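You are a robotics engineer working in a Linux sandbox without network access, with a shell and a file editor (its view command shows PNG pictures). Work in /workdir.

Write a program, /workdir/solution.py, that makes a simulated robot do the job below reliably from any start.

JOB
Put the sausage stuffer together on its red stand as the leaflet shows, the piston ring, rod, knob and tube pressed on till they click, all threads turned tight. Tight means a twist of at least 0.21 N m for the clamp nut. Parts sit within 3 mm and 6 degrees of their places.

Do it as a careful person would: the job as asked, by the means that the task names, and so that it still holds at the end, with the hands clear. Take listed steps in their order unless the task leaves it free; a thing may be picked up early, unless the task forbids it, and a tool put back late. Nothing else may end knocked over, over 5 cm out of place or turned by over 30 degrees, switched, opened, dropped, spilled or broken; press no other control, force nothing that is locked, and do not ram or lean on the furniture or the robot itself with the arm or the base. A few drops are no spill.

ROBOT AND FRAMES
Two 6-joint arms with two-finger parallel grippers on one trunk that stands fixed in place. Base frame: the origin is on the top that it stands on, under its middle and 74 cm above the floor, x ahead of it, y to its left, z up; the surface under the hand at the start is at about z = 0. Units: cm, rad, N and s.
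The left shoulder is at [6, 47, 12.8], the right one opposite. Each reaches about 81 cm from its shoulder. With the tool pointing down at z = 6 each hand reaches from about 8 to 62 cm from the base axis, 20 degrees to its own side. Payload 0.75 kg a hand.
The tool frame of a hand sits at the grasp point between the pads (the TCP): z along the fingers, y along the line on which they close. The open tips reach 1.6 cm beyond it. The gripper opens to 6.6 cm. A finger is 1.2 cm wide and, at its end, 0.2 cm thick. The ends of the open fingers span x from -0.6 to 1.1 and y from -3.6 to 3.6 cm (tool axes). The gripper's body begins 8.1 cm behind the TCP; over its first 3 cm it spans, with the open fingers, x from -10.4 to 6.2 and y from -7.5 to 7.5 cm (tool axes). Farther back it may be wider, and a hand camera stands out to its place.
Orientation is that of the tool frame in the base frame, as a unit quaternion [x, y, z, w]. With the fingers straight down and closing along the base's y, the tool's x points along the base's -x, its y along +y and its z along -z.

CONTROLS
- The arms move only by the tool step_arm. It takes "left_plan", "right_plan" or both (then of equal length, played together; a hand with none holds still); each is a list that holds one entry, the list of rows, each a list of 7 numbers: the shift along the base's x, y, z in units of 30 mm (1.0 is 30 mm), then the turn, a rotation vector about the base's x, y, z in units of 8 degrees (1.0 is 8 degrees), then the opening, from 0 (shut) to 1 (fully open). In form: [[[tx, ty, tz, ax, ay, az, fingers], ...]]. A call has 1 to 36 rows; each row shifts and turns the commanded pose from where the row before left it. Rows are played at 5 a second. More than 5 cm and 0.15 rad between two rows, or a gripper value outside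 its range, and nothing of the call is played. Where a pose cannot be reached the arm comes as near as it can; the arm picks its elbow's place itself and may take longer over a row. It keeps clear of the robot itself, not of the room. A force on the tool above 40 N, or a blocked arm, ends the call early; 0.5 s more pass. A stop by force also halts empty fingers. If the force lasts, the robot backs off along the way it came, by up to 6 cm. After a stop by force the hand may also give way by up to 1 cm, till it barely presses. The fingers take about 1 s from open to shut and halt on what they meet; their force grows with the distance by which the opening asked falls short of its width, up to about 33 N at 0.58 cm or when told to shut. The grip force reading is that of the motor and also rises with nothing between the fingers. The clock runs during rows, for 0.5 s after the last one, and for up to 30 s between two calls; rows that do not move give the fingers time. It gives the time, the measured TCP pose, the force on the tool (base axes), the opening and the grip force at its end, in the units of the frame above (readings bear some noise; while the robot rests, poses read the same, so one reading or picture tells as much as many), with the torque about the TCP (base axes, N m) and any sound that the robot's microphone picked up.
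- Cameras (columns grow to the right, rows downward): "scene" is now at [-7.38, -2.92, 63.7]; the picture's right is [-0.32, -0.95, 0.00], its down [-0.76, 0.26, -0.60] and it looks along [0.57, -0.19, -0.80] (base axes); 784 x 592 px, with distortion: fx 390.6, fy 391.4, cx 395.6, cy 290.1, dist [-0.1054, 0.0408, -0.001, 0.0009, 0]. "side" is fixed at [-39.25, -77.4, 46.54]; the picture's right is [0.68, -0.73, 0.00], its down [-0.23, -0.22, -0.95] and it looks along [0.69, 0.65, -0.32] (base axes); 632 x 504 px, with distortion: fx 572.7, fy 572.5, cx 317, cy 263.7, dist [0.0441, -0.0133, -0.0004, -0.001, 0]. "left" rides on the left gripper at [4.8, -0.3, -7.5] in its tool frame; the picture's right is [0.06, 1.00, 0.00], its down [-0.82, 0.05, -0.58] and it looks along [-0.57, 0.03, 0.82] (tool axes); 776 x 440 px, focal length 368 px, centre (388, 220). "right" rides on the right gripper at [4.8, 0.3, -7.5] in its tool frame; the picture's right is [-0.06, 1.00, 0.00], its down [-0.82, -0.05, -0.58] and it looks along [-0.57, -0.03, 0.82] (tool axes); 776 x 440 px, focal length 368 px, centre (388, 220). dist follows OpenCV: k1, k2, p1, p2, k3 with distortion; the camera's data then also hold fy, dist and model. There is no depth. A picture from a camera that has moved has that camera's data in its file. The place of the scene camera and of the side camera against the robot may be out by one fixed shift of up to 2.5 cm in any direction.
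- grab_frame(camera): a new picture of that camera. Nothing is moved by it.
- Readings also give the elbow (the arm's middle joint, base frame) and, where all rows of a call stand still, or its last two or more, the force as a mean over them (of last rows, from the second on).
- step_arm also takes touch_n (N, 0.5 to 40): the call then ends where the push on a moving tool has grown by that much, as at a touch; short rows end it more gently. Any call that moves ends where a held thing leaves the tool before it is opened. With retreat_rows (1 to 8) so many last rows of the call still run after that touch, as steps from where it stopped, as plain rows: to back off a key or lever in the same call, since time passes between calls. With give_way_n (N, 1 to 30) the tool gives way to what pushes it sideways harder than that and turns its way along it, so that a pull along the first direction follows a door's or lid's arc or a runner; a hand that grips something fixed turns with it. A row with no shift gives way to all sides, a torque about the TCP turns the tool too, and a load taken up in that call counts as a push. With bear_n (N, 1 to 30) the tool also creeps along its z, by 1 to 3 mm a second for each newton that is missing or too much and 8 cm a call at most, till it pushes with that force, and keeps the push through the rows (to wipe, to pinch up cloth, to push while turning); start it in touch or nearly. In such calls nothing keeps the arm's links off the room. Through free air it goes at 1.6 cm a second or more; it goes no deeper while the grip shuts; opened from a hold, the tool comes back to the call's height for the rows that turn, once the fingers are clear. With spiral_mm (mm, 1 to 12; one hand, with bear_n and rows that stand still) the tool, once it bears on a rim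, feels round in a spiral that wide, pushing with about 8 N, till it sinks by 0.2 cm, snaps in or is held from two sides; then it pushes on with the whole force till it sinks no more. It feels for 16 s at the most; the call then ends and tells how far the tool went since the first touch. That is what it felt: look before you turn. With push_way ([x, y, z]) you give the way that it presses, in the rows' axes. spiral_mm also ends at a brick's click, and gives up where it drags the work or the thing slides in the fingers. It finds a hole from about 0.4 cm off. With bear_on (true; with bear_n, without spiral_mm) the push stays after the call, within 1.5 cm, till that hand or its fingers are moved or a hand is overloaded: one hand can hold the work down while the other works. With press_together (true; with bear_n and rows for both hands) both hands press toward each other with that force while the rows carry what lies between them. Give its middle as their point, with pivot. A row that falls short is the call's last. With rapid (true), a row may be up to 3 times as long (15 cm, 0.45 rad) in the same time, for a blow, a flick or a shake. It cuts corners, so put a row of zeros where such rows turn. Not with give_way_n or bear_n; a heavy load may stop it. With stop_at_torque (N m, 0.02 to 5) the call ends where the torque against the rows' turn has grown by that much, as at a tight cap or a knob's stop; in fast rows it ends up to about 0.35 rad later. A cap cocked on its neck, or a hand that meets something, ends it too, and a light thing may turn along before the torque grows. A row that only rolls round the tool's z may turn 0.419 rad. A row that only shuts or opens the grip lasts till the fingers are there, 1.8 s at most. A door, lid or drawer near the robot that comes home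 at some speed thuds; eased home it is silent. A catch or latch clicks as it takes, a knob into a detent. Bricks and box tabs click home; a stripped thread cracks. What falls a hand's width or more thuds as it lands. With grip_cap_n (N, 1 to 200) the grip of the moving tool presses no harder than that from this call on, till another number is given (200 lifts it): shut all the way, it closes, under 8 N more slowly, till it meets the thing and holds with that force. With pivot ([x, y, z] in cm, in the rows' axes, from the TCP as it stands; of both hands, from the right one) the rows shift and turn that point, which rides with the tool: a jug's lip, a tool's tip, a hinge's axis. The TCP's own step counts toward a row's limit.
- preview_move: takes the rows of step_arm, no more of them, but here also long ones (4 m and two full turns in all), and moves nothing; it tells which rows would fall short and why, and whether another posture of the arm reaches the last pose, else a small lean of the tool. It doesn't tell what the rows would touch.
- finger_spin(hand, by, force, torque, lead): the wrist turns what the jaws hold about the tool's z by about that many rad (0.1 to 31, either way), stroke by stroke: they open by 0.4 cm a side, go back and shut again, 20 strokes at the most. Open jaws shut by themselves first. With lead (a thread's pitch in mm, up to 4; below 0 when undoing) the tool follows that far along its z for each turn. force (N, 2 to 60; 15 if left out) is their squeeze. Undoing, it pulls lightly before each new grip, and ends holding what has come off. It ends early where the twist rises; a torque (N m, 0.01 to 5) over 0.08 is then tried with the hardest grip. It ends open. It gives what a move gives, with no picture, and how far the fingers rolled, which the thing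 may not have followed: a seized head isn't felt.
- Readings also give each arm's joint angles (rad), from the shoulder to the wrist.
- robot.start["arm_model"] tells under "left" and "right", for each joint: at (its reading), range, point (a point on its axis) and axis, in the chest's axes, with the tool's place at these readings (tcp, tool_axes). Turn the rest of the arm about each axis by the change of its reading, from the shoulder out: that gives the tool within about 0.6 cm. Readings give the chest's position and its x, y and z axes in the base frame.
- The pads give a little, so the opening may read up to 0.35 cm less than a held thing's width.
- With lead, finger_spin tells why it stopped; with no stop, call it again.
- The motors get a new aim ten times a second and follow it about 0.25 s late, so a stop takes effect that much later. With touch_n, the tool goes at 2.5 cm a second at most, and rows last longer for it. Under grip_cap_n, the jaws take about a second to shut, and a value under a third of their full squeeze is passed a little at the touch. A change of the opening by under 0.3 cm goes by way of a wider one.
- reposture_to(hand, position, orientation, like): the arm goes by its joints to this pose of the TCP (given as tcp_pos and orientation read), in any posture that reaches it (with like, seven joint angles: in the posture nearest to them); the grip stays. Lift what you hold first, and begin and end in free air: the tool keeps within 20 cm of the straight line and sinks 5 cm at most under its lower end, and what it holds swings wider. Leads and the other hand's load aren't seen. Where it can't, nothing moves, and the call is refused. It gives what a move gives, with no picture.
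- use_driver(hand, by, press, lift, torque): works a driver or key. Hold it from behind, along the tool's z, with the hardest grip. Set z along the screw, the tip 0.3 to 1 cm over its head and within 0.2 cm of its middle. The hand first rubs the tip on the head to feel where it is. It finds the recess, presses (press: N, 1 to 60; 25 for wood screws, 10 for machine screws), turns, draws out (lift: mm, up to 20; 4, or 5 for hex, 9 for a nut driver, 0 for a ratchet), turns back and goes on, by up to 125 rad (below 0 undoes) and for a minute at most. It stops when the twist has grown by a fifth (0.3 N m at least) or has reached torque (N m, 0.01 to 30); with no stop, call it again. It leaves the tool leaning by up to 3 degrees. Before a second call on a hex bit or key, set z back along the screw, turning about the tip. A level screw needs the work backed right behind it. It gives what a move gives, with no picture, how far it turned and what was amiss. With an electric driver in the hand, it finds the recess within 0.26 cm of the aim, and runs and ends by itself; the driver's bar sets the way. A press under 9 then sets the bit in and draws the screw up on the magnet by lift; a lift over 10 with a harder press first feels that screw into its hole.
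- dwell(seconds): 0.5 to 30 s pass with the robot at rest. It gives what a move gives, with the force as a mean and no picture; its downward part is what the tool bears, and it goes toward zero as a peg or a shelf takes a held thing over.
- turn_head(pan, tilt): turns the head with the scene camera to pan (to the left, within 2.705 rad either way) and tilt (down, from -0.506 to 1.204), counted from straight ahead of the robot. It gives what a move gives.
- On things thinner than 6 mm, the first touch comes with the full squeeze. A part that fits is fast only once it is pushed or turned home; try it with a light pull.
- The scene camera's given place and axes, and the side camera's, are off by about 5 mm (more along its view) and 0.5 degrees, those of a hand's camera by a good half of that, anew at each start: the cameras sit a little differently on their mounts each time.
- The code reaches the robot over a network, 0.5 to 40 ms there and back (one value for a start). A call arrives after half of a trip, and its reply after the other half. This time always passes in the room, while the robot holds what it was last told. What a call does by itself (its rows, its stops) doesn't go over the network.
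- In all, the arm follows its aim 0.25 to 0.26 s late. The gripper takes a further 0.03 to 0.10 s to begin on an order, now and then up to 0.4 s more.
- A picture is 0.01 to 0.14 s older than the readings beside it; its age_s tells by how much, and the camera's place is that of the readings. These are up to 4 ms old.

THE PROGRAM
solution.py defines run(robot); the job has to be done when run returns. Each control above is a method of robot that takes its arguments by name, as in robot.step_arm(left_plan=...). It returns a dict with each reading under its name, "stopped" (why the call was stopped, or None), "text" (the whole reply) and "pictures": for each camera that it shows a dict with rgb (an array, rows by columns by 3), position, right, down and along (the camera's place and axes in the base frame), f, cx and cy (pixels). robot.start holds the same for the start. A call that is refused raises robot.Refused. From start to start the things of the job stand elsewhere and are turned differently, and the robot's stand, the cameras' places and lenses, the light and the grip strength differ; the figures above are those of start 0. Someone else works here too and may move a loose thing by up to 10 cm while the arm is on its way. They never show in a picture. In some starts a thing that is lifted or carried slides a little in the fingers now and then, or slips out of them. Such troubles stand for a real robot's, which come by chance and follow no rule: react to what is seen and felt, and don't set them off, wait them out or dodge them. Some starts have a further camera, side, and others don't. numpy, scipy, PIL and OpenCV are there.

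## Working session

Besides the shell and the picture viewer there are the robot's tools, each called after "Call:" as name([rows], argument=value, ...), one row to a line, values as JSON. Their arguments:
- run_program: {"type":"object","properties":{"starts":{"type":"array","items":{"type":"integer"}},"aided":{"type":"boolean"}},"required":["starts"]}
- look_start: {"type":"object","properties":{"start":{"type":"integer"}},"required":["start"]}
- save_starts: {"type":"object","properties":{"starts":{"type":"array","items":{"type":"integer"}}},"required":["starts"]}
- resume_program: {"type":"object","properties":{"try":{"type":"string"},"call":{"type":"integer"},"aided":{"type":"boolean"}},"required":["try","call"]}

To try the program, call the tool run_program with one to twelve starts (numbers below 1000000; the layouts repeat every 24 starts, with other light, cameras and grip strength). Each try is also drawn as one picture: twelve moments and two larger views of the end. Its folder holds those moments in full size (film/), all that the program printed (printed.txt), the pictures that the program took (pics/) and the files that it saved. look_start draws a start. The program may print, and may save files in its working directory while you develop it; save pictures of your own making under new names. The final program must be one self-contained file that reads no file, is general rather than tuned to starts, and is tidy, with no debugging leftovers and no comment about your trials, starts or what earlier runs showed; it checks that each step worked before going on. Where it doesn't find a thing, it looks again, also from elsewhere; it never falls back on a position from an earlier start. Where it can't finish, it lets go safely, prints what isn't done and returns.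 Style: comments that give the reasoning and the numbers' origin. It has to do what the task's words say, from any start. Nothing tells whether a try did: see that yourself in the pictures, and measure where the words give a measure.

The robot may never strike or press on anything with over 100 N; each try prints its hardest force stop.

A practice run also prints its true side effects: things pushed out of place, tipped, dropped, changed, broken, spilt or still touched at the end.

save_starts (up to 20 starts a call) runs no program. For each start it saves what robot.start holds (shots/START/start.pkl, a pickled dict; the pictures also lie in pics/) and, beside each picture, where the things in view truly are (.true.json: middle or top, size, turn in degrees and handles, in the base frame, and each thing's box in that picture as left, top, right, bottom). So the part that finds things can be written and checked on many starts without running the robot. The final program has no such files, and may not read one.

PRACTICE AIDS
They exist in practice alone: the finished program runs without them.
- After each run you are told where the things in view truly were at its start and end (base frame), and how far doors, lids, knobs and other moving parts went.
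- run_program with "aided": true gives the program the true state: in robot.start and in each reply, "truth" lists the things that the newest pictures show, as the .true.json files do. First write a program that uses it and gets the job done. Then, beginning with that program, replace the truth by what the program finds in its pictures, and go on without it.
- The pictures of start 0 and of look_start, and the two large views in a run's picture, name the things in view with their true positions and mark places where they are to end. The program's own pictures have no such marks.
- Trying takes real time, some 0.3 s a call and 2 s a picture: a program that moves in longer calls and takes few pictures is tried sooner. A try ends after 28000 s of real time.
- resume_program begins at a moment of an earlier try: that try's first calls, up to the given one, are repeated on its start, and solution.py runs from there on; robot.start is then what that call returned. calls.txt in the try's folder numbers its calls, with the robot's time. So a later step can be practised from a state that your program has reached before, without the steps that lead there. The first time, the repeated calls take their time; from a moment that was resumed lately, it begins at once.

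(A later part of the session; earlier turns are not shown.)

```bash
cd /workdir && cat src/f_arm.py; cat dev/wrap.py; cat dev/ts.sh
```

```text
# ---------------------------------------------------------------- moving

class Stuck(Exception):
    """An attempt that can't be finished."""


class Dropped(Stuck):
    """The part has left the fingers."""


class BadGrip(Stuck):
    """The part can't be fitted the way it is held."""


class Arm:
    """One arm, commanded in true poses.

    Friction and sag make each joint stop short of its aim, so the aim is set ahead of the
    wanted angle. What this model misses is followed, from move to move, by a Kalman filter.
    """

    # In rad, fitted to some hundred moves: friction, its growth with the load, and the sag.
    FRICTION = np.array([2, 9.5, 8.5, 3, 5, 4]) * 1e-3
    FRICTION_BY_LOAD = np.array([0, 3.7, 0, 0, 0, 0]) * 1e-3
    SAG_BY_LOAD = np.array([0, -8, -3.7, 0, 0, 0]) * 1e-3
    SCATTER = 0.003
    OPEN = 6.6

    def __init__(self, robot, side, room):
        self.robot, self.side, self.room = robot, side, room
        self.model = Kinematics(robot.start["arm_model"][side], np.array(robot.start["chest position"]))
        self.opening = self.OPEN  # as asked; `width` is as read
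        self.way = np.zeros(6)  # the direction in which each joint last moved
        self.heard = ""  # all sounds since this was last cleared
        self.read(robot.start)
        self.start_over()
        self.mount = inv(self.read_pose) @ Picture(robot.start["pictures"][side]).camera
        self.calibration = self.table = None

    def start_over(self):
        """The robot has taken the measured pose as its command, with the sag made up for."""
        sag = self.SAG_BY_LOAD * self.model.load(self.q)
        self.aim, self.miss_doubt = self.q.copy(), spread(0.2, 0.4)
        self.miss = -np.linalg.solve(self.to_joints(self.q), sag)

    def read(self, reply):
        """Take the joint angles (good to 0.5 mrad) sharpened by the TCP's reading (0.1 mm, 1 mrad)."""
        self.reply, self.width = reply, reply[self.side + "_gripper_width"]
        self.force, self.twist = np.array(reply[self.side + "_force"]), reply[self.side + "_ft_torque"][2]
        *axis, w = reply[self.side + "_orientation"]
        self.read_pose = pose(reply[self.side + "_tcp_pos"], rot(unit(np.array(axis)) * 2 * np.arctan2(norm(axis), w)))
        q = np.array(reply[self.side + "_joint angles"])[JOINTS]
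        T, J = self.model.jacobian(q)
        weighted = J.T / np.repeat([0.012, 0.001], 3) ** 2
        self.q = q + np.linalg.solve(weighted @ J + np.eye(6) / 0.0005 ** 2, weighted @ twist_to(self.read_pose, T))

    @property
    def pose(self):
        return self.model.true(self.q)

    def frame(self):
        return self.robot.grab_frame(camera=self.side)["pictures"][self.side]

    def look(self):
        mount = self.calibration.mount
        picture = Picture(self.frame(), self.pose @ mount, mount, self.width)
        picture.table = self.table
        return picture

    def play(self, twists, **options):
        """Play twists of the commanded pose as rows. False if the stop that was asked for came."""
        rows = [[*(t[:3] / 3), *(np.degrees(t[3:]) / 8), self.opening / self.OPEN] for t in twists]
        for first in range(0, len(rows), 36):
            try:
                self.read(self.robot.step_arm(**{self.side + "_plan": [rows[first:first + 36]]}, **options))
            except self.robot.Refused as refusal:
                raise Stuck(f"a move was refused: {refusal}") from None
            why, self.heard = self.reply["stopped"], self.heard + str(self.reply.get("heard", ""))
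            if why or "commanded pose is now" in self.reply["text"]:
                self.start_over()
            if "out of reach" in self.reply["text"]:  # the rest of the rows weren't played
                self.way, self.miss_doubt = np.zeros(6), spread(0.2, 0.4)
                self.aim = self.ahead(self.q, self.way)
                raise Stuck("the arm fell short of a pose")
            if (why and "left the tool" in why) or (self.opening == 0 and self.width < 0.3):
                raise Dropped("there is nothing between the fingers")
            if why and ("passed its limit" in why or not options):
                raise Stuck("the arm ran into something")
            if why:
                return False
        return True

    def send(self, aims):
        """Go through joint aims, one to a row where a row's limits (5 cm, 0.15 rad) allow."""
        twists, last = [], self.model.forward(self.aim)[0]
        for aim in aims:
            T = self.model.forward(aim)[0]
            step = twist_to(T, last)
            n = int(max(norm(step[:3]) / 4.9, norm(step[3:]) / 0.147)) + 1
            twists += [step / n] * n
            last, self.aim = T, aim
        self.play(twists)

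    def to_joints(self, q):
        """Matrix from `miss` (a shift along the base's axes, a turn about the tool's) to joint angles."""
        T, J = self.model.jacobian(q)
        G = inv(J)
        return np.c_[G[:, :3], G[:, 3:] @ T[:3, :3]]

    def ahead(self, q, way):
        """The aim at which joints that move in these directions come to rest at q."""
        load = self.model.load(q)
        friction = self.FRICTION + self.FRICTION_BY_LOAD * np.abs(load)
        return q + way * friction + self.SAG_BY_LOAD * load + self.to_joints(q) @ self.miss

    def learn(self, moved, travel):
        """Update `miss` from the joints that have just moved freely. It drifts by about
        3 mrad a joint for each radian of travel."""
        G = self.to_joints(self.q)
        self.miss_doubt += inv(G) @ np.diag(0.003 ** 2 * (travel + 0.05)) @ inv(G).T
        H, error = G[moved], np.clip(self.aim - self.ahead(self.q, self.way), -0.015, 0.015)[moved]
        gain = self.miss_doubt @ H.T @ inv(H @ self.miss_doubt @ H.T + self.SCATTER ** 2 * np.eye(len(H)))
        self.miss += gain @ error
        self.miss_doubt -= gain @ H @ self.miss_doubt

    def follow(self, path, pace, free=True):
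        """Go through joint vectors at `pace` cm a row. `free`: nothing is touched on the way."""
        aims, aim, first, wanted, run = [], self.aim, self.q, self.q, np.zeros(6)
        for start, end in zip([self.q, *path], path):
            move = self.model.jacobian((start + end) / 2)[1] @ (end - start)
            n = int(max(norm(move[:3]) / pace, norm(move[3:]) / min(0.13, 0.06 * pace))) + 1
            for q in np.linspace(start, end, n + 1)[1:]:
                # A joint is thrown into reverse only for more than an encoder's step.
                step = q - wanted
                moves = (step * self.way > 0) | (np.abs(step) > 0.0015)
                run = np.where(moves, step + run * (run * step > 0), run)
                self.way, wanted = np.where(moves, np.sign(step), self.way), np.where(moves, q, wanted)
                aim = np.where(moves, self.ahead(q, self.way), aim)
                aims.append(aim)
        self.send(aims)
        if free:
            self.learn(np.abs(run) > 0.012, np.abs(self.q - first))

    def move(self, goal, pace=1.5, free=True, partly=False):
        """Go along the straight line to a pose, or with `partly` as far as it is in reach."""
        start, path = self.pose, [self.q]
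        move = twist_to(goal, start)
        n = int(max(norm(move[:3]) / pace, norm(move[3:]) / 0.1)) + 1
        while len(path) <= n and (q := self.model.solve(nudge(start, move * len(path) / n), path[-1])) is not None:
            path.append(q)
        if len(path) <= n and not partly:
            raise Stuck("a pose is out of reach")
        self.follow(path[1:], 1.01 * pace, free)

    def withdraw(self, shift):
        self.move(pose(shift) @ self.pose, 0.9, partly=True)

    def settle(self, goal, way, tolerance, point=(0, 0, 0)):
        """Come to `goal` ready to go on along `way`, with the tool's `point` within the tolerance
        of that line and 2 mm along it. Joints stick and then jump, so a correction takes a
        run-up of 12 mrad, and each move still scatters by 0.6 mm: it is repeated till one is good."""
        self.move(goal)
        q, miss = self.model.solve(goal, self.q), self.miss.copy()
        if q is None:
            raise Stuck("a pose is out of reach")
        rate = np.linalg.solve(self.model.jacobian(q)[1], np.r_[way, 0, 0, 0])
        for _ in range(10):
            error = put(goal, point) - put(self.pose, point)
            if norm(np.cross(error, way)) < tolerance and abs(error @ way) < 0.2:
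                break
            if norm((self.miss - miss)[:3]) > 0.7:  # the model is never that far out
                self.miss = miss
                raise Stuck("something is in the hand's way")
            self.way = np.where(rate > 0, 1, -1)
            back = self.ahead(q - self.way * np.maximum(0.4 * np.abs(rate), 0.012), -self.way)
            self.send([back, back, self.ahead(q, self.way), self.ahead(q, self.way)])
            self.learn(self.way != 0, np.zeros(6))

    def grip(self, opening):
        """Move the fingers. The aim goes to the middle of the joints' friction first, so that
        the arm neither presses nor creeps when it is shaken."""
        self.opening, self.way = float(np.clip(opening, 0, self.OPEN)), np.zeros(6)
        self.send([self.ahead(self.q, self.way)] * 2)

    def roll(self, angle, step, **options):
        """Turn the last joint alone, by `step` rad a row."""
        axis = self.model.forward(self.aim)[0][:3, :3] @ rot(-self.miss[3:]) @ UP
        self.aim = self.aim + angle * np.eye(6)[5]
        self.miss[3:] = rot(-angle * UP) @ self.miss[3:]
        n = int(abs(angle) / step) + 1
        return self.play([np.r_[0, 0, 0, axis * angle / n]] * n, **options)

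    def column(self, q):
        """Postures straight above this one, every 3 cm, as far as the arm reaches."""
        nodes, T = [q], self.model.true(q)
        while len(nodes) < 10 and (q := self.model.solve(shifted(z=3 * len(nodes)) @ T, q)) is not None:
            nodes.append(q)
        return nodes

    def route(self, ups, downs, free):
        """The shortest way up one column, across by free postures and down the other (A*).
        Across, the joints move evenly, if need be by way of postures scattered round the columns."""
        def length(a, b):
            return norm((b - a) * [40, 40, 30, 10, 15, 5], axis=-1)  # cm that a radian moves the hand

        dice = np.random.default_rng(0)
        vias = [q for q in dice.choice(ups + downs, 400) + dice.normal(0, 0.3, (400, 6)) if self.model.allows(q)]
        nodes = np.array(downs + ups + vias)
        toll = np.r_[3 * np.arange(len(downs)), 3 * np.arange(len(ups)), [12] * len(vias)]
        todo, rest = {k for k, q in enumerate(nodes) if free(q)}, length(nodes, downs[0])
        queue = [(toll[k] + rest[k], toll[k], [k]) for k in sorted(todo) if 0 <= k - len(downs) < len(ups)]
        heapq.heapify(queue)
        rest[:len(downs)] = 0
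        for _ in range(4000 if min(todo, default=np.inf) < len(downs) else 0):
            if not queue:
                break
            _, cost, way = heapq.heappop(queue)
            a, b = nodes[way[-2:][0]], nodes[way[-1]]
            if way[-1] not in todo or not all(map(free, np.linspace(a, b, int(length(a, b) / 1.5) + 2))):
                continue
            if way[-1] < len(downs):
                # Doubled corners give the lagging arm time to reach them.
                return ups[1:way[0] - len(downs)] + list(np.repeat(nodes[way], 2, axis=0)) + downs[:way[-1]][::-1]
            todo.remove(way[-1])
            costs = cost + length(b, nodes) + toll
            for k in todo:
                heapq.heappush(queue, (costs[k] + rest[k], costs[k], way + [k]))
        return None

    def travel(self, q_goal, loads=(np.zeros((0, 3)),), opening=None):
        """Go by a clear way, with the first of `loads` (points in the tool frame) for which there
        is one. On the move the arm strays by up to 1 cm, so narrow ways are taken slowly, and a
        narrow end from rest."""
        def gap(q):
            return self.room.arm_gap(self.model, q, points, ["clutter"])

        def free(q):
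            return gap(q) > margin and put(self.model.true(q), points)[:, 2].min() > CLUTTER_TOP + margin

        for load, margin in itertools.product(loads, (1.5, 1.0, 0.5)):
            points = np.vstack([hand_points(max(self.width, opening or 0)), load])
            if path := self.route(self.column(self.q), self.column(q_goal), free):
                break
        else:
            raise Stuck("there is no clear way for the arm")
        end = []
        while gap(path[-1]) <= margin:
            end.insert(0, path.pop())
        self.opening = opening or self.opening
        self.follow(path, margin * (1.7 if len(load) else 2.3))
        if end:
            self.settle(self.model.true(path[-1]), -UP, 0.15)
            self.follow(end, 1.0)




# ======== development wrapper (not part of the final program)
import pickle as _pk, time as _tm, traceback as _tb, os as _os, re as _re
np.set_printoptions(precision=2, suppress=True, linewidth=220)
_LOG, _FITS, _ST = [], [], {"job": None, "n": 0}
_NAMES={'base seal':'seal','stuffer barrel':'barrel','piston':'piston','yoke bar':'yoke','guide bush':'bush','piston ring':'ring','push rod':'rod','clamp nut':'nut','palm knob':'knob','stuffing tube':'tube'}
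_STD = ("t:", "left_", "right_", "chest", "head", "right joints", "left joints", "truth")
class _Rec:
    def __init__(s, robot):
        s._r, s.start, s.Refused = robot, robot.start, robot.Refused
    def __getattr__(s, name):
        def call(**kw):
            r = getattr(s._r, name)(**kw)
            _ST["n"] += 1
            e = {k: v for k, v in r.items() if k != "pictures"}
            pics = {c: dict(p, rgb=cv2.imencode(".png", p["rgb"])[1]) for c, p in (r.get("pictures") or {}).items()}
            for c, p in (r.get("pictures") or {}).items(): _ST["last"] = (_ST["n"], p["rgb"]); _IDS[id(p["rgb"])] = _ST["n"]; _KEEP.append(p["rgb"]); del _KEEP[:-40]
            job = _ST["job"]
            _LOG.append(dict(n=_ST["n"], name=name, kw=kw, r=e, pics=pics, aim=None if job is None else job.arm.aim))
            if name != "grab_frame":
                sd = "left" if "left_plan" in kw or kw.get("hand") == "left" else "right"
                extra = " | ".join(l for l in r["text"].split("\n") if l.strip() and not l.startswith(_STD))
                rows = len(kw.get(sd + "_plan", [[]])[0]); opt = {k: v for k, v in kw.items() if "plan" not in k}
                print(f"  #{_ST['n']} t{r.get('t')} {name[:4]} {sd[0]}{rows} {opt or ''} p{r.get(sd+'_tcp_pos')} F{r.get(sd+'_force')} Mz{r.get(sd+'_ft_torque',[0]*3)[2]} q6 {r.get(sd+'_joint angles',[0])[-1]} w{r.get(sd+'_gripper_width')} g{r.get(sd+'_finger_force')} {extra[:400]}")
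            elif r.get("truth") and job is not None and job.arm.calibration:
                S = job.stand; c = min([np.array([x, y, 0]) for x in (35.9, 30.9) for y in (-20.78, -15.78)], key=lambda c: norm(c - S[:3, 3]))
                near = [(f"{_NAMES[t['name']]}", np.round(np.array(t["centre"]) - c, 2).tolist(), t["tilt"], t.get("yaw")) for t in r["truth"] if t["name"] in _NAMES and (_NAMES[t["name"]] == _ST.get("cur"))]
                if job.held:
                    H = job.arm.pose @ job.held[1]; near.append(("believed", np.round((inv(S) @ H @ middle_of(kind_of(job.held[0])))[:3, 3], 2).tolist()))
                print(f"  #{_ST['n']} pic truth", near)
            return r
        return call
_IDS, _KEEP = {}, []
_fit, _seek = fit, seek
def _logged(pictures, solids, guess, doubt, others, out, who):
    name = next((n for n, s in SOLIDS.items() if s is solids), "other"); job = _ST["job"]; p = pictures[-1]
    rel = twist_to(inv(job.stand) @ out[0], EYE); d = twist_to(out[0], guess)
    ax = job.stand[:3, :3].T @ out[0][:3, 2]
    print(f"    fit {who} {name} share {out[1]:.2f} moved mm{d[:3]*10} deg{np.degrees(d[3:])} at{rel[:3]} axis{np.degrees(ax[:2])}")
    _FITS.append(dict(n=_IDS.get(id(p.rgb)), who=who, name=name, guess=guess, doubt=doubt, T=out[0], share=out[1], camera=p.camera, mount=job.arm.calibration.mount, width=job.arm.width,
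                      others=[(next((n for n, s in SOLIDS.items() if s is so), None), T) for so, T in others], table=p.table, q=job.arm.q, stand=job.stand))
def fit(pictures, solids, guess, doubt, others=(), *a, **k):
    out = _fit(pictures, solids, guess, doubt, others, *a, **k)
    import sys
    who = sys._getframe(1).f_code.co_name
    if who in ("measure_held", "sight_stand"): _logged(pictures, solids, guess, doubt, others, out, "firm" if who[0] == "m" else who)
    return out
def seek(picture, solids, guess, doubt, others):
    out = _seek(picture, solids, guess, doubt, others)
    import sys
    who = sys._getframe(1).f_code.co_name
    _logged([picture], solids, guess, doubt, others, out, {"sought": "loose", "sight_loose": "confirm"}.get(who, who))
    return out
_search = search
def search(pictures, kind, *a):
    out = _search(pictures, kind, *a)
    print(f"    search {kind} in {len(pictures)}:", " ".join(f"{m:.2f}{T[:3, 3].round(1)}z{T[2, 2]:.1f}" for m, T in out[:3]))
    return out
_askew = search_askew
def search_askew(pictures, kind, *a):
    out = _askew(pictures, kind, *a)
    print(f"    askew {kind} in {len(pictures)}:", " ".join(f"{m:.2f}{T[:3, 3].round(1)}z{T[2, 2]:.2f}" for m, T in out[:3]))
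    return out
_mh = Job.measure_held
def _mh2(self, picture):
    g = self.gripped
    try: return _mh(self, picture)
    finally:
        if self.gripped is not g: d = twist_to(self.gripped, g); print(f"    SLID {self.held[0]} mm{d[:3]*10} deg{np.degrees(d[3:])}")
Job.measure_held = _mh2
def _trace(cls, *names):
    for n in names:
        if not hasattr(cls, n): continue
        def make(f, n):
            def g(self, *a, **k):
                if a and isinstance(a[0], str): _ST["cur"] = a[0].split()[0]
                print(f"> {n} {[x for x in a if isinstance(x,(str,int,float))]} cpu{_tm.process_time():.0f}")
                r = f(self, *a, **k)
                if isinstance(r, (tuple, float, bool, int)) and len(str(r)) < 80: print(f"< {n} {r}")
                if n == "survey":
                    print("stand", self.stand[:2, 3], np.degrees(rotvec(self.stand[:3, :3])[2]), "cal", self.arm.calibration.x[:12] * 1e3, "foot", self.room.leaflet_foot, "clutter", len(self.room.posts["clutter"]))
                    print({k: T[:3, 3].round(1).tolist() for k, T in self.parts.items()})
                return r
            return g
        setattr(cls, n, make(getattr(cls, n), n))
_lower, _settle = Job.lower, Arm.settle
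def _lower2(self, goal, *a):
    r = _lower(self, goal, *a); H = self.arm.pose @ self.steered
    print(f"    lower to {a[0]:.2f}: {r:.2f} aside(base) {(H[:3, 3] - put(goal, r * UP)) * 10}"); return r
def _settle2(self, goal, way, tol, point=(0, 0, 0)):
    _settle(self, goal, way, tol, point); print("    settled", (put(self.pose, point) - put(goal, point)) * 10)
Job.lower, Arm.settle = _lower2, _settle2
_trace(Job, *globals().get("_TRACED", "survey pick bring let_go hunt press tighten enter lay_down rub sight_nut".split()))
# state after each step, for resume_program
_CL = {c.__name__: c for c in (Job, Arm, Room, Kinematics, Calibration, Picture)}
class _P(_pk.Pickler):
    def persistent_id(s, o):
        if isinstance(o, _Rec): return "robot"
        if isinstance(o, type) and o.__name__ in _CL: return o.__name__
class _U(_pk.Unpickler):
    def persistent_load(s, k): return _ST["robot"] if k == "robot" else _CL[k]
_attempt = Job.attempt
def _attempt2(self, *a):
    _ST["step"] = _ST.get("step", 0) + 1
    if _ST["step"] <= _ST.get("skip", 0): return True
    if _ST["step"] > globals().get("_LAST", 99): raise SystemError("stopped on purpose")
    r = _attempt(self, *a)
    print(f"= step {_ST['step']} {a} done at call {_ST['n']} cpu{_tm.process_time():.0f}")
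    if r and _ST["step"] > 1:
        with open(f"state{_ST['step']}.pkl", "wb") as h: _P(h).dump((_ST["n"], _ST["step"], dict(self.__dict__, views=[])))
    return r
Job.attempt = _attempt2
_init = Job.__init__
def _new(self, robot):
    _ST["robot"] = robot
    if "_RESUME" in globals():
        import io, base64
        _ST["n"], _ST["skip"], self.__dict__ = _U(io.BytesIO(base64.b64decode(_RESUME))).load()
        self.arm.read(robot.start)
    else: _init(self, robot)
    _ST["job"] = self
Job.__init__ = _new
_run = run
def run(robot):
    st = robot.start
    _LOG.append(dict(n=0, name="start", kw={}, r={k: v for k, v in st.items() if k != "pictures"}, pics={c: dict(p, rgb=cv2.imencode(".png", p["rgb"])[1]) for c, p in (st.get("pictures") or {}).items()}))
    try:
        import contextlib
        with open("trace.txt", "w", buffering=1) as f, contextlib.redirect_stdout(f):
            try: _run(_Rec(robot))
            except Exception: print(_tb.format_exc())
    finally:
        _pk.dump(dict(log=_LOG, fits=_FITS), open("log.pkl", "wb"))
        T = open("trace.txt").read().split("\n")
        print("\n".join([l[:200] for l in T if l and not l.startswith((" ", ">", "<", "{", "stand ", "="))][-8:]))
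#!/bin/bash
# ts.sh run from to [width]: terse trace
/workdir/dev/tr.sh $1 $2 $3 ${4:-200} | grep -v "fit loose" | grep -v sight_stand | grep -v "fit search_askew" | awk '!(/^ #[0-9]* t/ && !/heard|stop|left the|reach/)'
```

```bash
cd /workdir && cat src/a_geo.py src/b_parts.py src/c_see.py
```

```text
"""Put the sausage stuffer together with the right arm, in the leaflet's order.

The arm's readings are degrees off and its joints stick, while the fits are half a
millimetre wide. So the program first calibrates the arm on pictures of the fixed stand,
and then, for each part: finds it, picks it up, measures how it lies in the fingers,
steers the part (not the hand) to its place, and checks that it sits there.

Units are cm, rad, N and s. A pose is a 4 x 4 matrix; a twist is a shift and a rotation
vector, both along the base axes, about the origin of the pose that it is applied to.
"""
import heapq
import itertools

import cv2
import numpy as np

# ---------------------------------------------------------------- poses

EYE = np.eye(4)
UP = np.array([0.0, 0.0, 1.0])
inv = np.linalg.inv
norm = np.linalg.norm


def rot(vector):
    return cv2.Rodrigues(np.array(vector, float))[0]


def rotvec(R):
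    """Rotation vector of R; written out because OpenCV's rounds tiny turns to zero."""
    v = np.array([R[2, 1] - R[1, 2], R[0, 2] - R[2, 0], R[1, 0] - R[0, 1]]) / 2
    sine, cosine = norm(v), (np.trace(R) - 1) / 2
    if cosine < -0.9:
        return cv2.Rodrigues(np.array(R))[0].ravel()
    return v * np.arctan2(sine, cosine) / max(sine, 1e-12)


def pose(p=(0, 0, 0), R=EYE[:3, :3]):
    T = np.eye(4)
    T[:3, :3], T[:3, 3] = R, p
    return T


def turned(x=0.0, y=0.0, z=0.0):
    """A pure rotation, by a rotation vector in degrees."""
    return pose(R=rot(np.radians([x, y, z])))


def shifted(x=0.0, y=0.0, z=0.0):
    return pose((x, y, z))


def put(T, points):
    return np.asarray(points) @ T[:3, :3].T + T[:3, 3]


def nudge(T, twist):
    return pose(T[:3, 3] + twist[:3], rot(twist[3:]) @ T[:3, :3])


def twist_to(goal, T):
    return np.r_[goal[:3, 3] - T[:3, 3], rotvec(goal[:3, :3] @ T[:3, :3].T)]


def carry(origin, point):
    """Matrix that restates a twist about `origin` as a twist about `point`."""
    A = np.eye(6)
    A[:3, 3:] = np.cross(EYE[:3, :3], point - origin).T
    return A


def in_axes(T):
    """Matrix that restates a twist along T's own axes along the base axes."""
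    return np.kron(np.eye(2), T[:3, :3])


def unit(v):
    return v / np.maximum(norm(v, axis=-1, keepdims=True), 1e-12)


def grid(*axes):
    return np.stack(np.meshgrid(*axes, indexing="ij"), -1).reshape(-1, len(axes))


def span(reach, step):
    """Values from -reach to reach, zero among them."""
    n = int(round(reach / step))
    return np.arange(-n, n + 1) * step


# ---------------------------------------------------------------- solids

EDGE_STEP = 0.25  # between samples on an edge: 9 px at the fingers, 3 px from high above


class Lathe:
    """A solid of revolution about z, from its (radius, z) outline.

    `blind` lists the outline's corners that show no usable edge in a picture.
    """

    def __init__(self, outline, T=EYE, blind=()):
        self.outline, self.T, self.blind = np.array(outline, float), T, blind

    def edges(self, eye):
        """Points and directions of the circles, and of the silhouette seen from `eye`."""
        eye = put(inv(self.T), eye)
        points, ways = [], []
        for i, (r, z) in enumerate(self.outline):
            if r > 0 and i not in self.blind:
                a = np.linspace(0, 2 * np.pi, int(2 * np.pi * r / EDGE_STEP) + 8, endpoint=False)
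                points.append(np.c_[r * np.cos(a), r * np.sin(a), z + 0 * a])
                ways.append(np.c_[-np.sin(a), np.cos(a), 0 * a])
        for (r0, z0), (r1, z1) in zip(self.outline, self.outline[1:]):
            if z1 - z0 < 0.05:
                continue
            slope = (r1 - r0) / (z1 - z0)
            cosine = (r0 + slope * (eye[2] - z0)) / np.hypot(*eye[:2])
            n = int((z1 - z0) / EDGE_STEP) + 1
            t = (np.arange(n) + 0.5) / n
            for side in (-1, 1) if abs(cosine) < 1 else ():
                a = np.arctan2(eye[1], eye[0]) + side * np.arccos(cosine)
                r = r0 + (r1 - r0) * t
                points.append(np.c_[r * np.cos(a), r * np.sin(a), z0 + (z1 - z0) * t])
                ways.append(np.tile([slope * np.cos(a), slope * np.sin(a), 1], (n, 1)))
        return put(self.T, np.vstack(points)), np.vstack(ways) @ self.T[:3, :3].T

    def hit(self, eye, rays):
        """Distance along each ray to the surface, infinite where it misses."""
        o, d = put(inv(self.T), eye), rays @ self.T[:3, :3]
        best = np.full(len(d), np.inf)
        with np.errstate(all="ignore"):
            for (r0, z0), (r1, z1) in zip(self.outline, self.outline[1:]):
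                if z0 == z1:
                    t = (z0 - o[2]) / d[:, 2]
                    r = np.hypot(o[0] + t * d[:, 0], o[1] + t * d[:, 1])
                    best = np.where((t > 0) & (t < best) & ((r - r0) * (r - r1) <= 0), t, best)
                    continue
                slope = (r1 - r0) / (z1 - z0)
                u, v = r0 + slope * (o[2] - z0), slope * d[:, 2]
                a = d[:, 0] ** 2 + d[:, 1] ** 2 - v * v
                b = d[:, :2] @ o[:2] - u * v
                root = np.sqrt(b * b - a * (o[:2] @ o[:2] - u * u))
                for t in (-b - root) / a, (-b + root) / a:
                    z = o[2] + t * d[:, 2]
                    best = np.where((t > 0) & (t < best) & ((z - z0) * (z - z1) <= 0), t, best)
        return best


class Slab:
    """A flat box with rounded corners, from z = 0 up."""

    def __init__(self, half_x, half_y, corner, height):
        a = (np.arange(4)[:, None] + np.linspace(0, 1, 4)).ravel() * np.pi / 2
        signs = np.repeat([[1, 1], [-1, 1], [-1, -1], [1, -1]], 4, axis=0)
        self.rim = signs * [half_x - corner, half_y - corner] + corner * np.c_[np.cos(a), np.sin(a)]
        self.sides = np.roll(self.rim, -1, axis=0) - self.rim
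        self.height = height
        out = unit(self.sides[:, ::-1] * [1, -1])
        self.normals = np.vstack([np.c_[out, np.zeros(len(out))], UP, -UP])
        self.offsets = np.r_[(out * self.rim).sum(1), height, 0]

    def edges(self, eye):
        points, ways = [], []
        for (start, side), z in itertools.product(zip(self.rim, self.sides), (0, self.height)):
            n = int(norm(side) / EDGE_STEP) + 1
            points.append(np.c_[start + side * (np.arange(n)[:, None] + 0.5) / n, np.full(n, z)])
            ways.append(np.tile(np.r_[side, 0], (n, 1)))
        return np.vstack(points), np.vstack(ways)

    def hit(self, eye, rays):
        slant = rays @ self.normals.T
        with np.errstate(all="ignore"):
            t = (self.offsets - self.normals @ eye) / slant
        enter = np.where(slant < 0, t, -np.inf).max(1)
        leave = np.where(slant > 0, t, np.inf).min(1)
        return np.where((enter < leave) & (enter > 0), enter, np.inf)


class Wires:
    """Bare straight edges that hide nothing."""

    def __init__(self, ends, count):
        ends = np.array(ends, float)
        ways = ends[:, 1] - ends[:, 0]
        t = np.linspace(0.1, 0.9, count)[:, None]
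        self.points = (ends[:, None, 0] + t * ways[:, None]).reshape(-1, 3)
        self.ways = np.repeat(ways, count, axis=0)

    def edges(self, eye):
        return self.points, self.ways

    def hit(self, eye, rays):
        return np.full(len(rays), np.inf)


# ---------------------------------------------------------------- the kit

# All sizes were measured by fitting these outlines to close-up pictures from many sides.
# A part's origin is the middle of its underside, z its axis. The stand's origin is on the
# table under the cup, with the spout towards -x and the tie rods along y.
TIE_ROD_Y, TIE_ROD_TOP = 5.41, 20.76
SPOUT = shifted(z=3.0) @ turned(y=-90)

SOLIDS = {
    "stand": [
        Slab(4.97, 7.48, 0.2, 0.6),
        Lathe([(3.606, 0.6), (3.606, 6.38), (3.247, 6.38), (3.247, 4.6), (1.144, 4.6), (0, 4.6)],
              blind=[0]),
        Lathe([(1.54, 3), (1.54, 5.26), (1.064, 5.26), (1.064, 6.555), (0.65, 6.555), (0.65, 3.5)],
              SPOUT, blind=[0, 5]),
        *[Lathe([(0.39, 0.6), (0.39, TIE_ROD_TOP), (0, TIE_ROD_TOP)], shifted(y=y), blind=[0])
          for y in (-TIE_ROD_Y, TIE_ROD_Y)],
        *[Lathe([(0.476, 0.6), (0.476, 0.975), (0, 0.975)], shifted(x, y))
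          for x in (-3.72, 3.72) for y in (-6.22, 6.22)]],
    "seal": [Lathe([(2.09, 0), (2.99, 0), (2.99, 0.5), (2.09, 0.5), (2.09, 0)], blind=[4])],
    "piston": [Lathe([(0, 0), (2.61, 0), (2.61, 0.85), (2.0, 0.85), (2.0, 1.66), (1.11, 1.66),
                      (1.11, 3.4), (0.6, 3.4), (0.6, 1.5)], blind=[8])],
    "ring": [Lathe([(2.054, 0), (2.583, 0), (2.583, 0.7), (2.054, 0.7), (2.054, 0)], blind=[4])],
    "rod": [Lathe([(0, 0), (0.45, 0), (0.6, 0.15), (0.6, 14.85), (0.45, 15), (0, 15)], blind=[3])],
    "barrel": [Lathe([(2.7, 0), (3.0, 0), (3.0, 12.5), (2.7, 12.5), (2.7, 0)], blind=[0, 4])],
    "yoke": [
        Slab(7.06, 1.95, 1.19, 1.2),
        *[Lathe([(r, 1.2), (0, 1.2)], shifted(x))
          for x, r in ((0, 1.0), (TIE_ROD_Y, 0.44), (-TIE_ROD_Y, 0.44))]],
    "bush": [Lathe([(0, 0), (0.9, 0), (0.9, 1.14), (1.5, 1.14), (1.5, 2), (0.64, 2), (0.64, 0)],
                   blind=[6])],
    "nut": [Lathe([(0, 0), (0.835, 0), (0.835, 0.56), (1.44, 0.56), (1.44, 1.6), (0.39, 1.6),
                   (0.39, 0)], blind=[6])],
    "knob": [Lathe([(0, 0), (1.37, 0), (1.37, 1.58), (2.175, 1.58), (2.175, 2.65), (1.0, 3.3),
                    (0, 3.35)], blind=[5])],
    "tube": [Lathe([(0, 0), (1.58, 0), (1.58, 1.6), (1.4, 1.6), (0.9, 2.8), (0.78, 10), (0, 10)],
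                   blind=[3, 4])],
}
SYMMETRIC = "seal", "ring", "rod", "barrel", "yoke"  # the same either way up


def finger_corners(opening, side):
    """Corners of a finger's outline in the tool frame, fitted to pictures at four openings:
    the tip's two corners, and a point up the inner and up the outer edge."""
    corners = np.array([(0.85, 0.02, 1.6), (-0.165, 0, 1.57), (-2.156, 0.552, -4), (1.587, 1.572, -2)])
    return (corners + [0, opening / 2, 0]) * [1, side, 1]


def finger_edges(opening):
    fingers = [finger_corners(opening, side) for side in (-1, 1)]
    return [Wires([c[[i, j]] for c in fingers for i, j in ((0, 1), (1, 2), (0, 3))], 16)]


# ---------------------------------------------------------------- pictures

class Picture:
    """One picture, the pose of its camera, and the maps that the searches read."""

    def __init__(self, data, camera=None, mount=None, opening=None):
        self.rgb = data["rgb"]
        given = np.array([data["right"], data["down"], data["along"]]).T
        self.camera = pose(data["position"], given) if camera is None else camera
        self.focal = np.array([data["f"], data.get("fy", data["f"])])
        self.centre = np.array([data["cx"], data["cy"]]) - 0.5
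        self.dist = data.get("dist")
        # The square root evens out the grain between dark and bright places.
        self.fine = cv2.GaussianBlur(16 * np.sqrt(self.rgb.astype(np.float32) + 4), (0, 0), 0.7)
        logs = np.log(cv2.GaussianBlur(self.rgb.astype(np.float32), (0, 0), 1.0) + 6)
        self.hue = logs @ np.float32([[0, 1, 0], [1, -1, -1], [0, 0, 1]])  # see COLOURS
        self.table = np.zeros(3)
        self.open = np.zeros(self.rgb.shape[:2], np.uint8)
        self.open[4:-4, 4:-4] = 1
        if mount is not None:
            self.mask_fingers(mount, opening)

    def mask_fingers(self, mount, opening):
        """Close the wedge behind each finger's outline, and the finger's base below it."""
        fingers = np.zeros_like(self.open)
        for side in (-1, 1):
            tip, heel, inner, outer = finger_corners(opening, side)
            base = np.array([3.0, side * (opening / 2 + 1.0), -5.2])
            wedge = [tip, heel, inner, base, outer + 0.8 * (outer - tip)]
            wedge, base = [self.pixels(put(inv(mount), p)) for p in (wedge, [base, base + [0, side, 0]])]
            far = [wedge[k] + 900 * unit(wedge[k] - wedge[k0]) for k, k0 in ((2, 1), (4, 0))]
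            for corners in [wedge[0], wedge[1], *far], [base[0], base[0] + 30 * (base[1] - base[0]), far[0]]:
                cv2.fillConvexPoly(fingers, cv2.convexHull(np.int32(np.round(corners))), 1)
        self.open[cv2.dilate(fingers, np.ones((9, 9), np.uint8)) > 0] = 0

    def pixels(self, seen):
        """Pixels of points given in the camera's own frame; far outside for those behind it."""
        xy = np.clip(seen[..., :2] / np.maximum(seen[..., 2:], 0.1), -50, 50)
        if self.dist is not None:
            k1, k2, p1, p2, k3 = self.dist
            x, y = xy[..., 0], xy[..., 1]
            rr = np.minimum(x * x + y * y, 2.5)
            skew = np.stack([2 * p1 * x * y + p2 * (rr + 2 * x * x),
                             2 * p2 * x * y + p1 * (rr + 2 * y * y)], -1)
            xy = xy * (1 + rr * (k1 + rr * (k2 + rr * k3)))[..., None] + skew
        return np.where(seen[..., 2:] > 0.1, xy * self.focal + self.centre, -1e3)

    def project(self, points):
        return self.pixels(put(inv(self.camera), points))

    def read(self, image, pixels):
        ij = np.rint(pixels).astype(int)
        return image[ij[..., 1].clip(0, len(image) - 1), ij[..., 0].clip(0, image.shape[1] - 1)]

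    def shows(self, points, bodies):
        """Which points are in view: not behind a finger or one of the (solids, pose) bodies."""
        eye = self.camera[:3, 3]
        seen = self.read(self.open, self.project(points)) > 0
        rays, reach = unit(points - eye), norm(points - eye, axis=1)
        for solids, T in bodies:
            for solid in solids:
                i = np.flatnonzero(seen)
                seen[i] = solid.hit(put(inv(T), eye), rays[i] @ T[:3, :3]) > reach[i] - 0.06
        return seen

    def outline(self, solids, T, others=()):
        """The body's visible edge samples: points, and their normals in the picture."""
        eye = put(inv(T), self.camera[:3, 3])
        points, ways = (np.vstack(v) for v in zip(*(s.edges(eye) for s in solids)))
        points, ways = put(T, points), unit(ways) @ T[:3, :3].T
        seen = self.shows(points, [(solids, T), *others])
        points, ways = points[seen], ways[seen]
        along = unit(self.project(points + 0.01 * ways) - self.project(points))
        return points, along[:, ::-1] * [-1, 1]

    def nearest_edges(self, pixels, normals, reach):
        """Along each normal: sub-pixel offset and strength of the best edge within reach."""
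        steps = np.arange(-reach - 1, reach + 1.01, 0.5)
        profile = 0
        for aside in (-1, 0, 1):
            line = (pixels + aside * normals[:, ::-1] * [-1, 1])[:, None] + steps[:, None] * normals[:, None]
            profile += cv2.remap(self.fine, line.astype(np.float32), None, cv2.INTER_LINEAR,
                                 borderMode=cv2.BORDER_REPLICATE) / 3
        strength, steps = contrast(profile[:, 2:] - profile[:, :-2]), steps[2:-2]
        before, here, after = strength[:, :-2], strength[:, 1:-1], strength[:, 2:]
        merit = here * (here >= before) * (here > after) * np.exp(-(steps / reach) ** 2)
        best = np.arange(len(pixels)), merit.argmax(1)
        bend = np.minimum(before[best] - 2 * here[best] + after[best], -1e-6)
        offset = steps[best[1]] + np.clip(0.25 * (before[best] - after[best]) / bend, -0.5, 0.5)
        return offset, here[best] * (merit[best] > 0)

    def support(self, solids, T, others, twists):
        """For each of these twists of the body, how well its outline lies on blurred edges."""
        points, normals = self.outline(solids, T, others)
        pixels = self.project(points + twists[:, None, :3] + np.cross(twists[:, None, 3:], points - T[:3, 3]))
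        blurred = cv2.GaussianBlur(self.fine, (0, 0), 1.5)
        change = sum(self.read(slope, pixels) * normals[:, [k]]
                     for k, slope in enumerate(np.gradient(blurred, axis=(1, 0))))
        return (np.minimum(contrast(change), 2.5) * self.read(self.open, pixels)).sum(1)

    def evidence(self, solids, T, others, reach):
        """What the edges say about a twist of the body: information matrix, pull, and the
        share of its visible outline that lies on an edge of the picture."""
        points, normals = self.outline(solids, T, others)
        if len(points) < 8:
            return np.zeros((6, 6)), np.zeros(6), 0.0
        pixels = self.project(points)
        offset, strength = self.nearest_edges(pixels, normals, reach)
        slide = np.stack([((self.project(points + 0.01 * e) - pixels) * normals).sum(1) / 0.01
                          for e in EYE[:3, :3]], 1)
        J = np.c_[slide, np.cross(points - T[:3, 3], slide)]
        # A clear edge is good to 0.7 px; faint ones (grain is about 2) and far ones count less.
        weight = np.clip((strength - 2) / 8, 0, 1) / (1 + (offset / (0.3 * reach)) ** 2) / 0.7 ** 2
        share = np.mean((strength > 3.5) & (np.abs(offset) < 1.2))
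        return J.T @ (J * weight[:, None]), J.T @ (weight * offset), share


def contrast(change):
    """Size of a change of colour; hue counts double, as shadows and gloss leave it alone."""
    grey = change.mean(-1)
    return np.sqrt(grey ** 2 + 4 * ((change - grey[..., None]) ** 2).sum(-1))


def spread(shift, turn_degrees, axes=EYE):
    """Covariance of a twist from its standard deviations along the given axes."""
    sigma = np.r_[np.broadcast_to(shift, 3), np.radians(np.broadcast_to(turn_degrees, 3))]
    return in_axes(axes) @ np.diag(sigma ** 2) @ in_axes(axes).T


def fit(pictures, solids, guess, doubt, others=(), reaches=(8, 6, 4, 3, 2.5, 2), start=None):
    """Pull a body onto the edges in the pictures, held to `guess` by the covariance `doubt`.

    Returns its pose, the best share of outline that any picture confirms, and the covariance.
    """
    T, prior = guess if start is None else start, inv(doubt)
    for reach in reaches:
        information, pull, shares = zip(*(p.evidence(solids, T, others, reach) for p in pictures))
        covariance = inv(sum(information) + prior)
        T = nudge(T, covariance @ (sum(pull) + prior @ twist_to(guess, T)))
    return T, max(shares), covariance


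def seek(picture, solids, guess, doubt, others):
    """Fit a body that may lie too far from the guess for the nearest edges to be its own:
    start from the best of many poses within the doubt. Returns its pose and share."""
    twists = np.random.default_rng(0).normal(size=(1500, 6)) @ np.linalg.cholesky(doubt).T
    best = twists[np.argsort(-picture.support(solids, guess, others, twists))[:4]]
    starts = [guess] + [nudge(guess, twist) for twist in best]
    fits = [fit([picture], solids, guess, doubt, others, (6, 5, 4, 3, 2, 2), start) for start in starts]
    return max(fits, key=lambda f: f[1])[:2]
```

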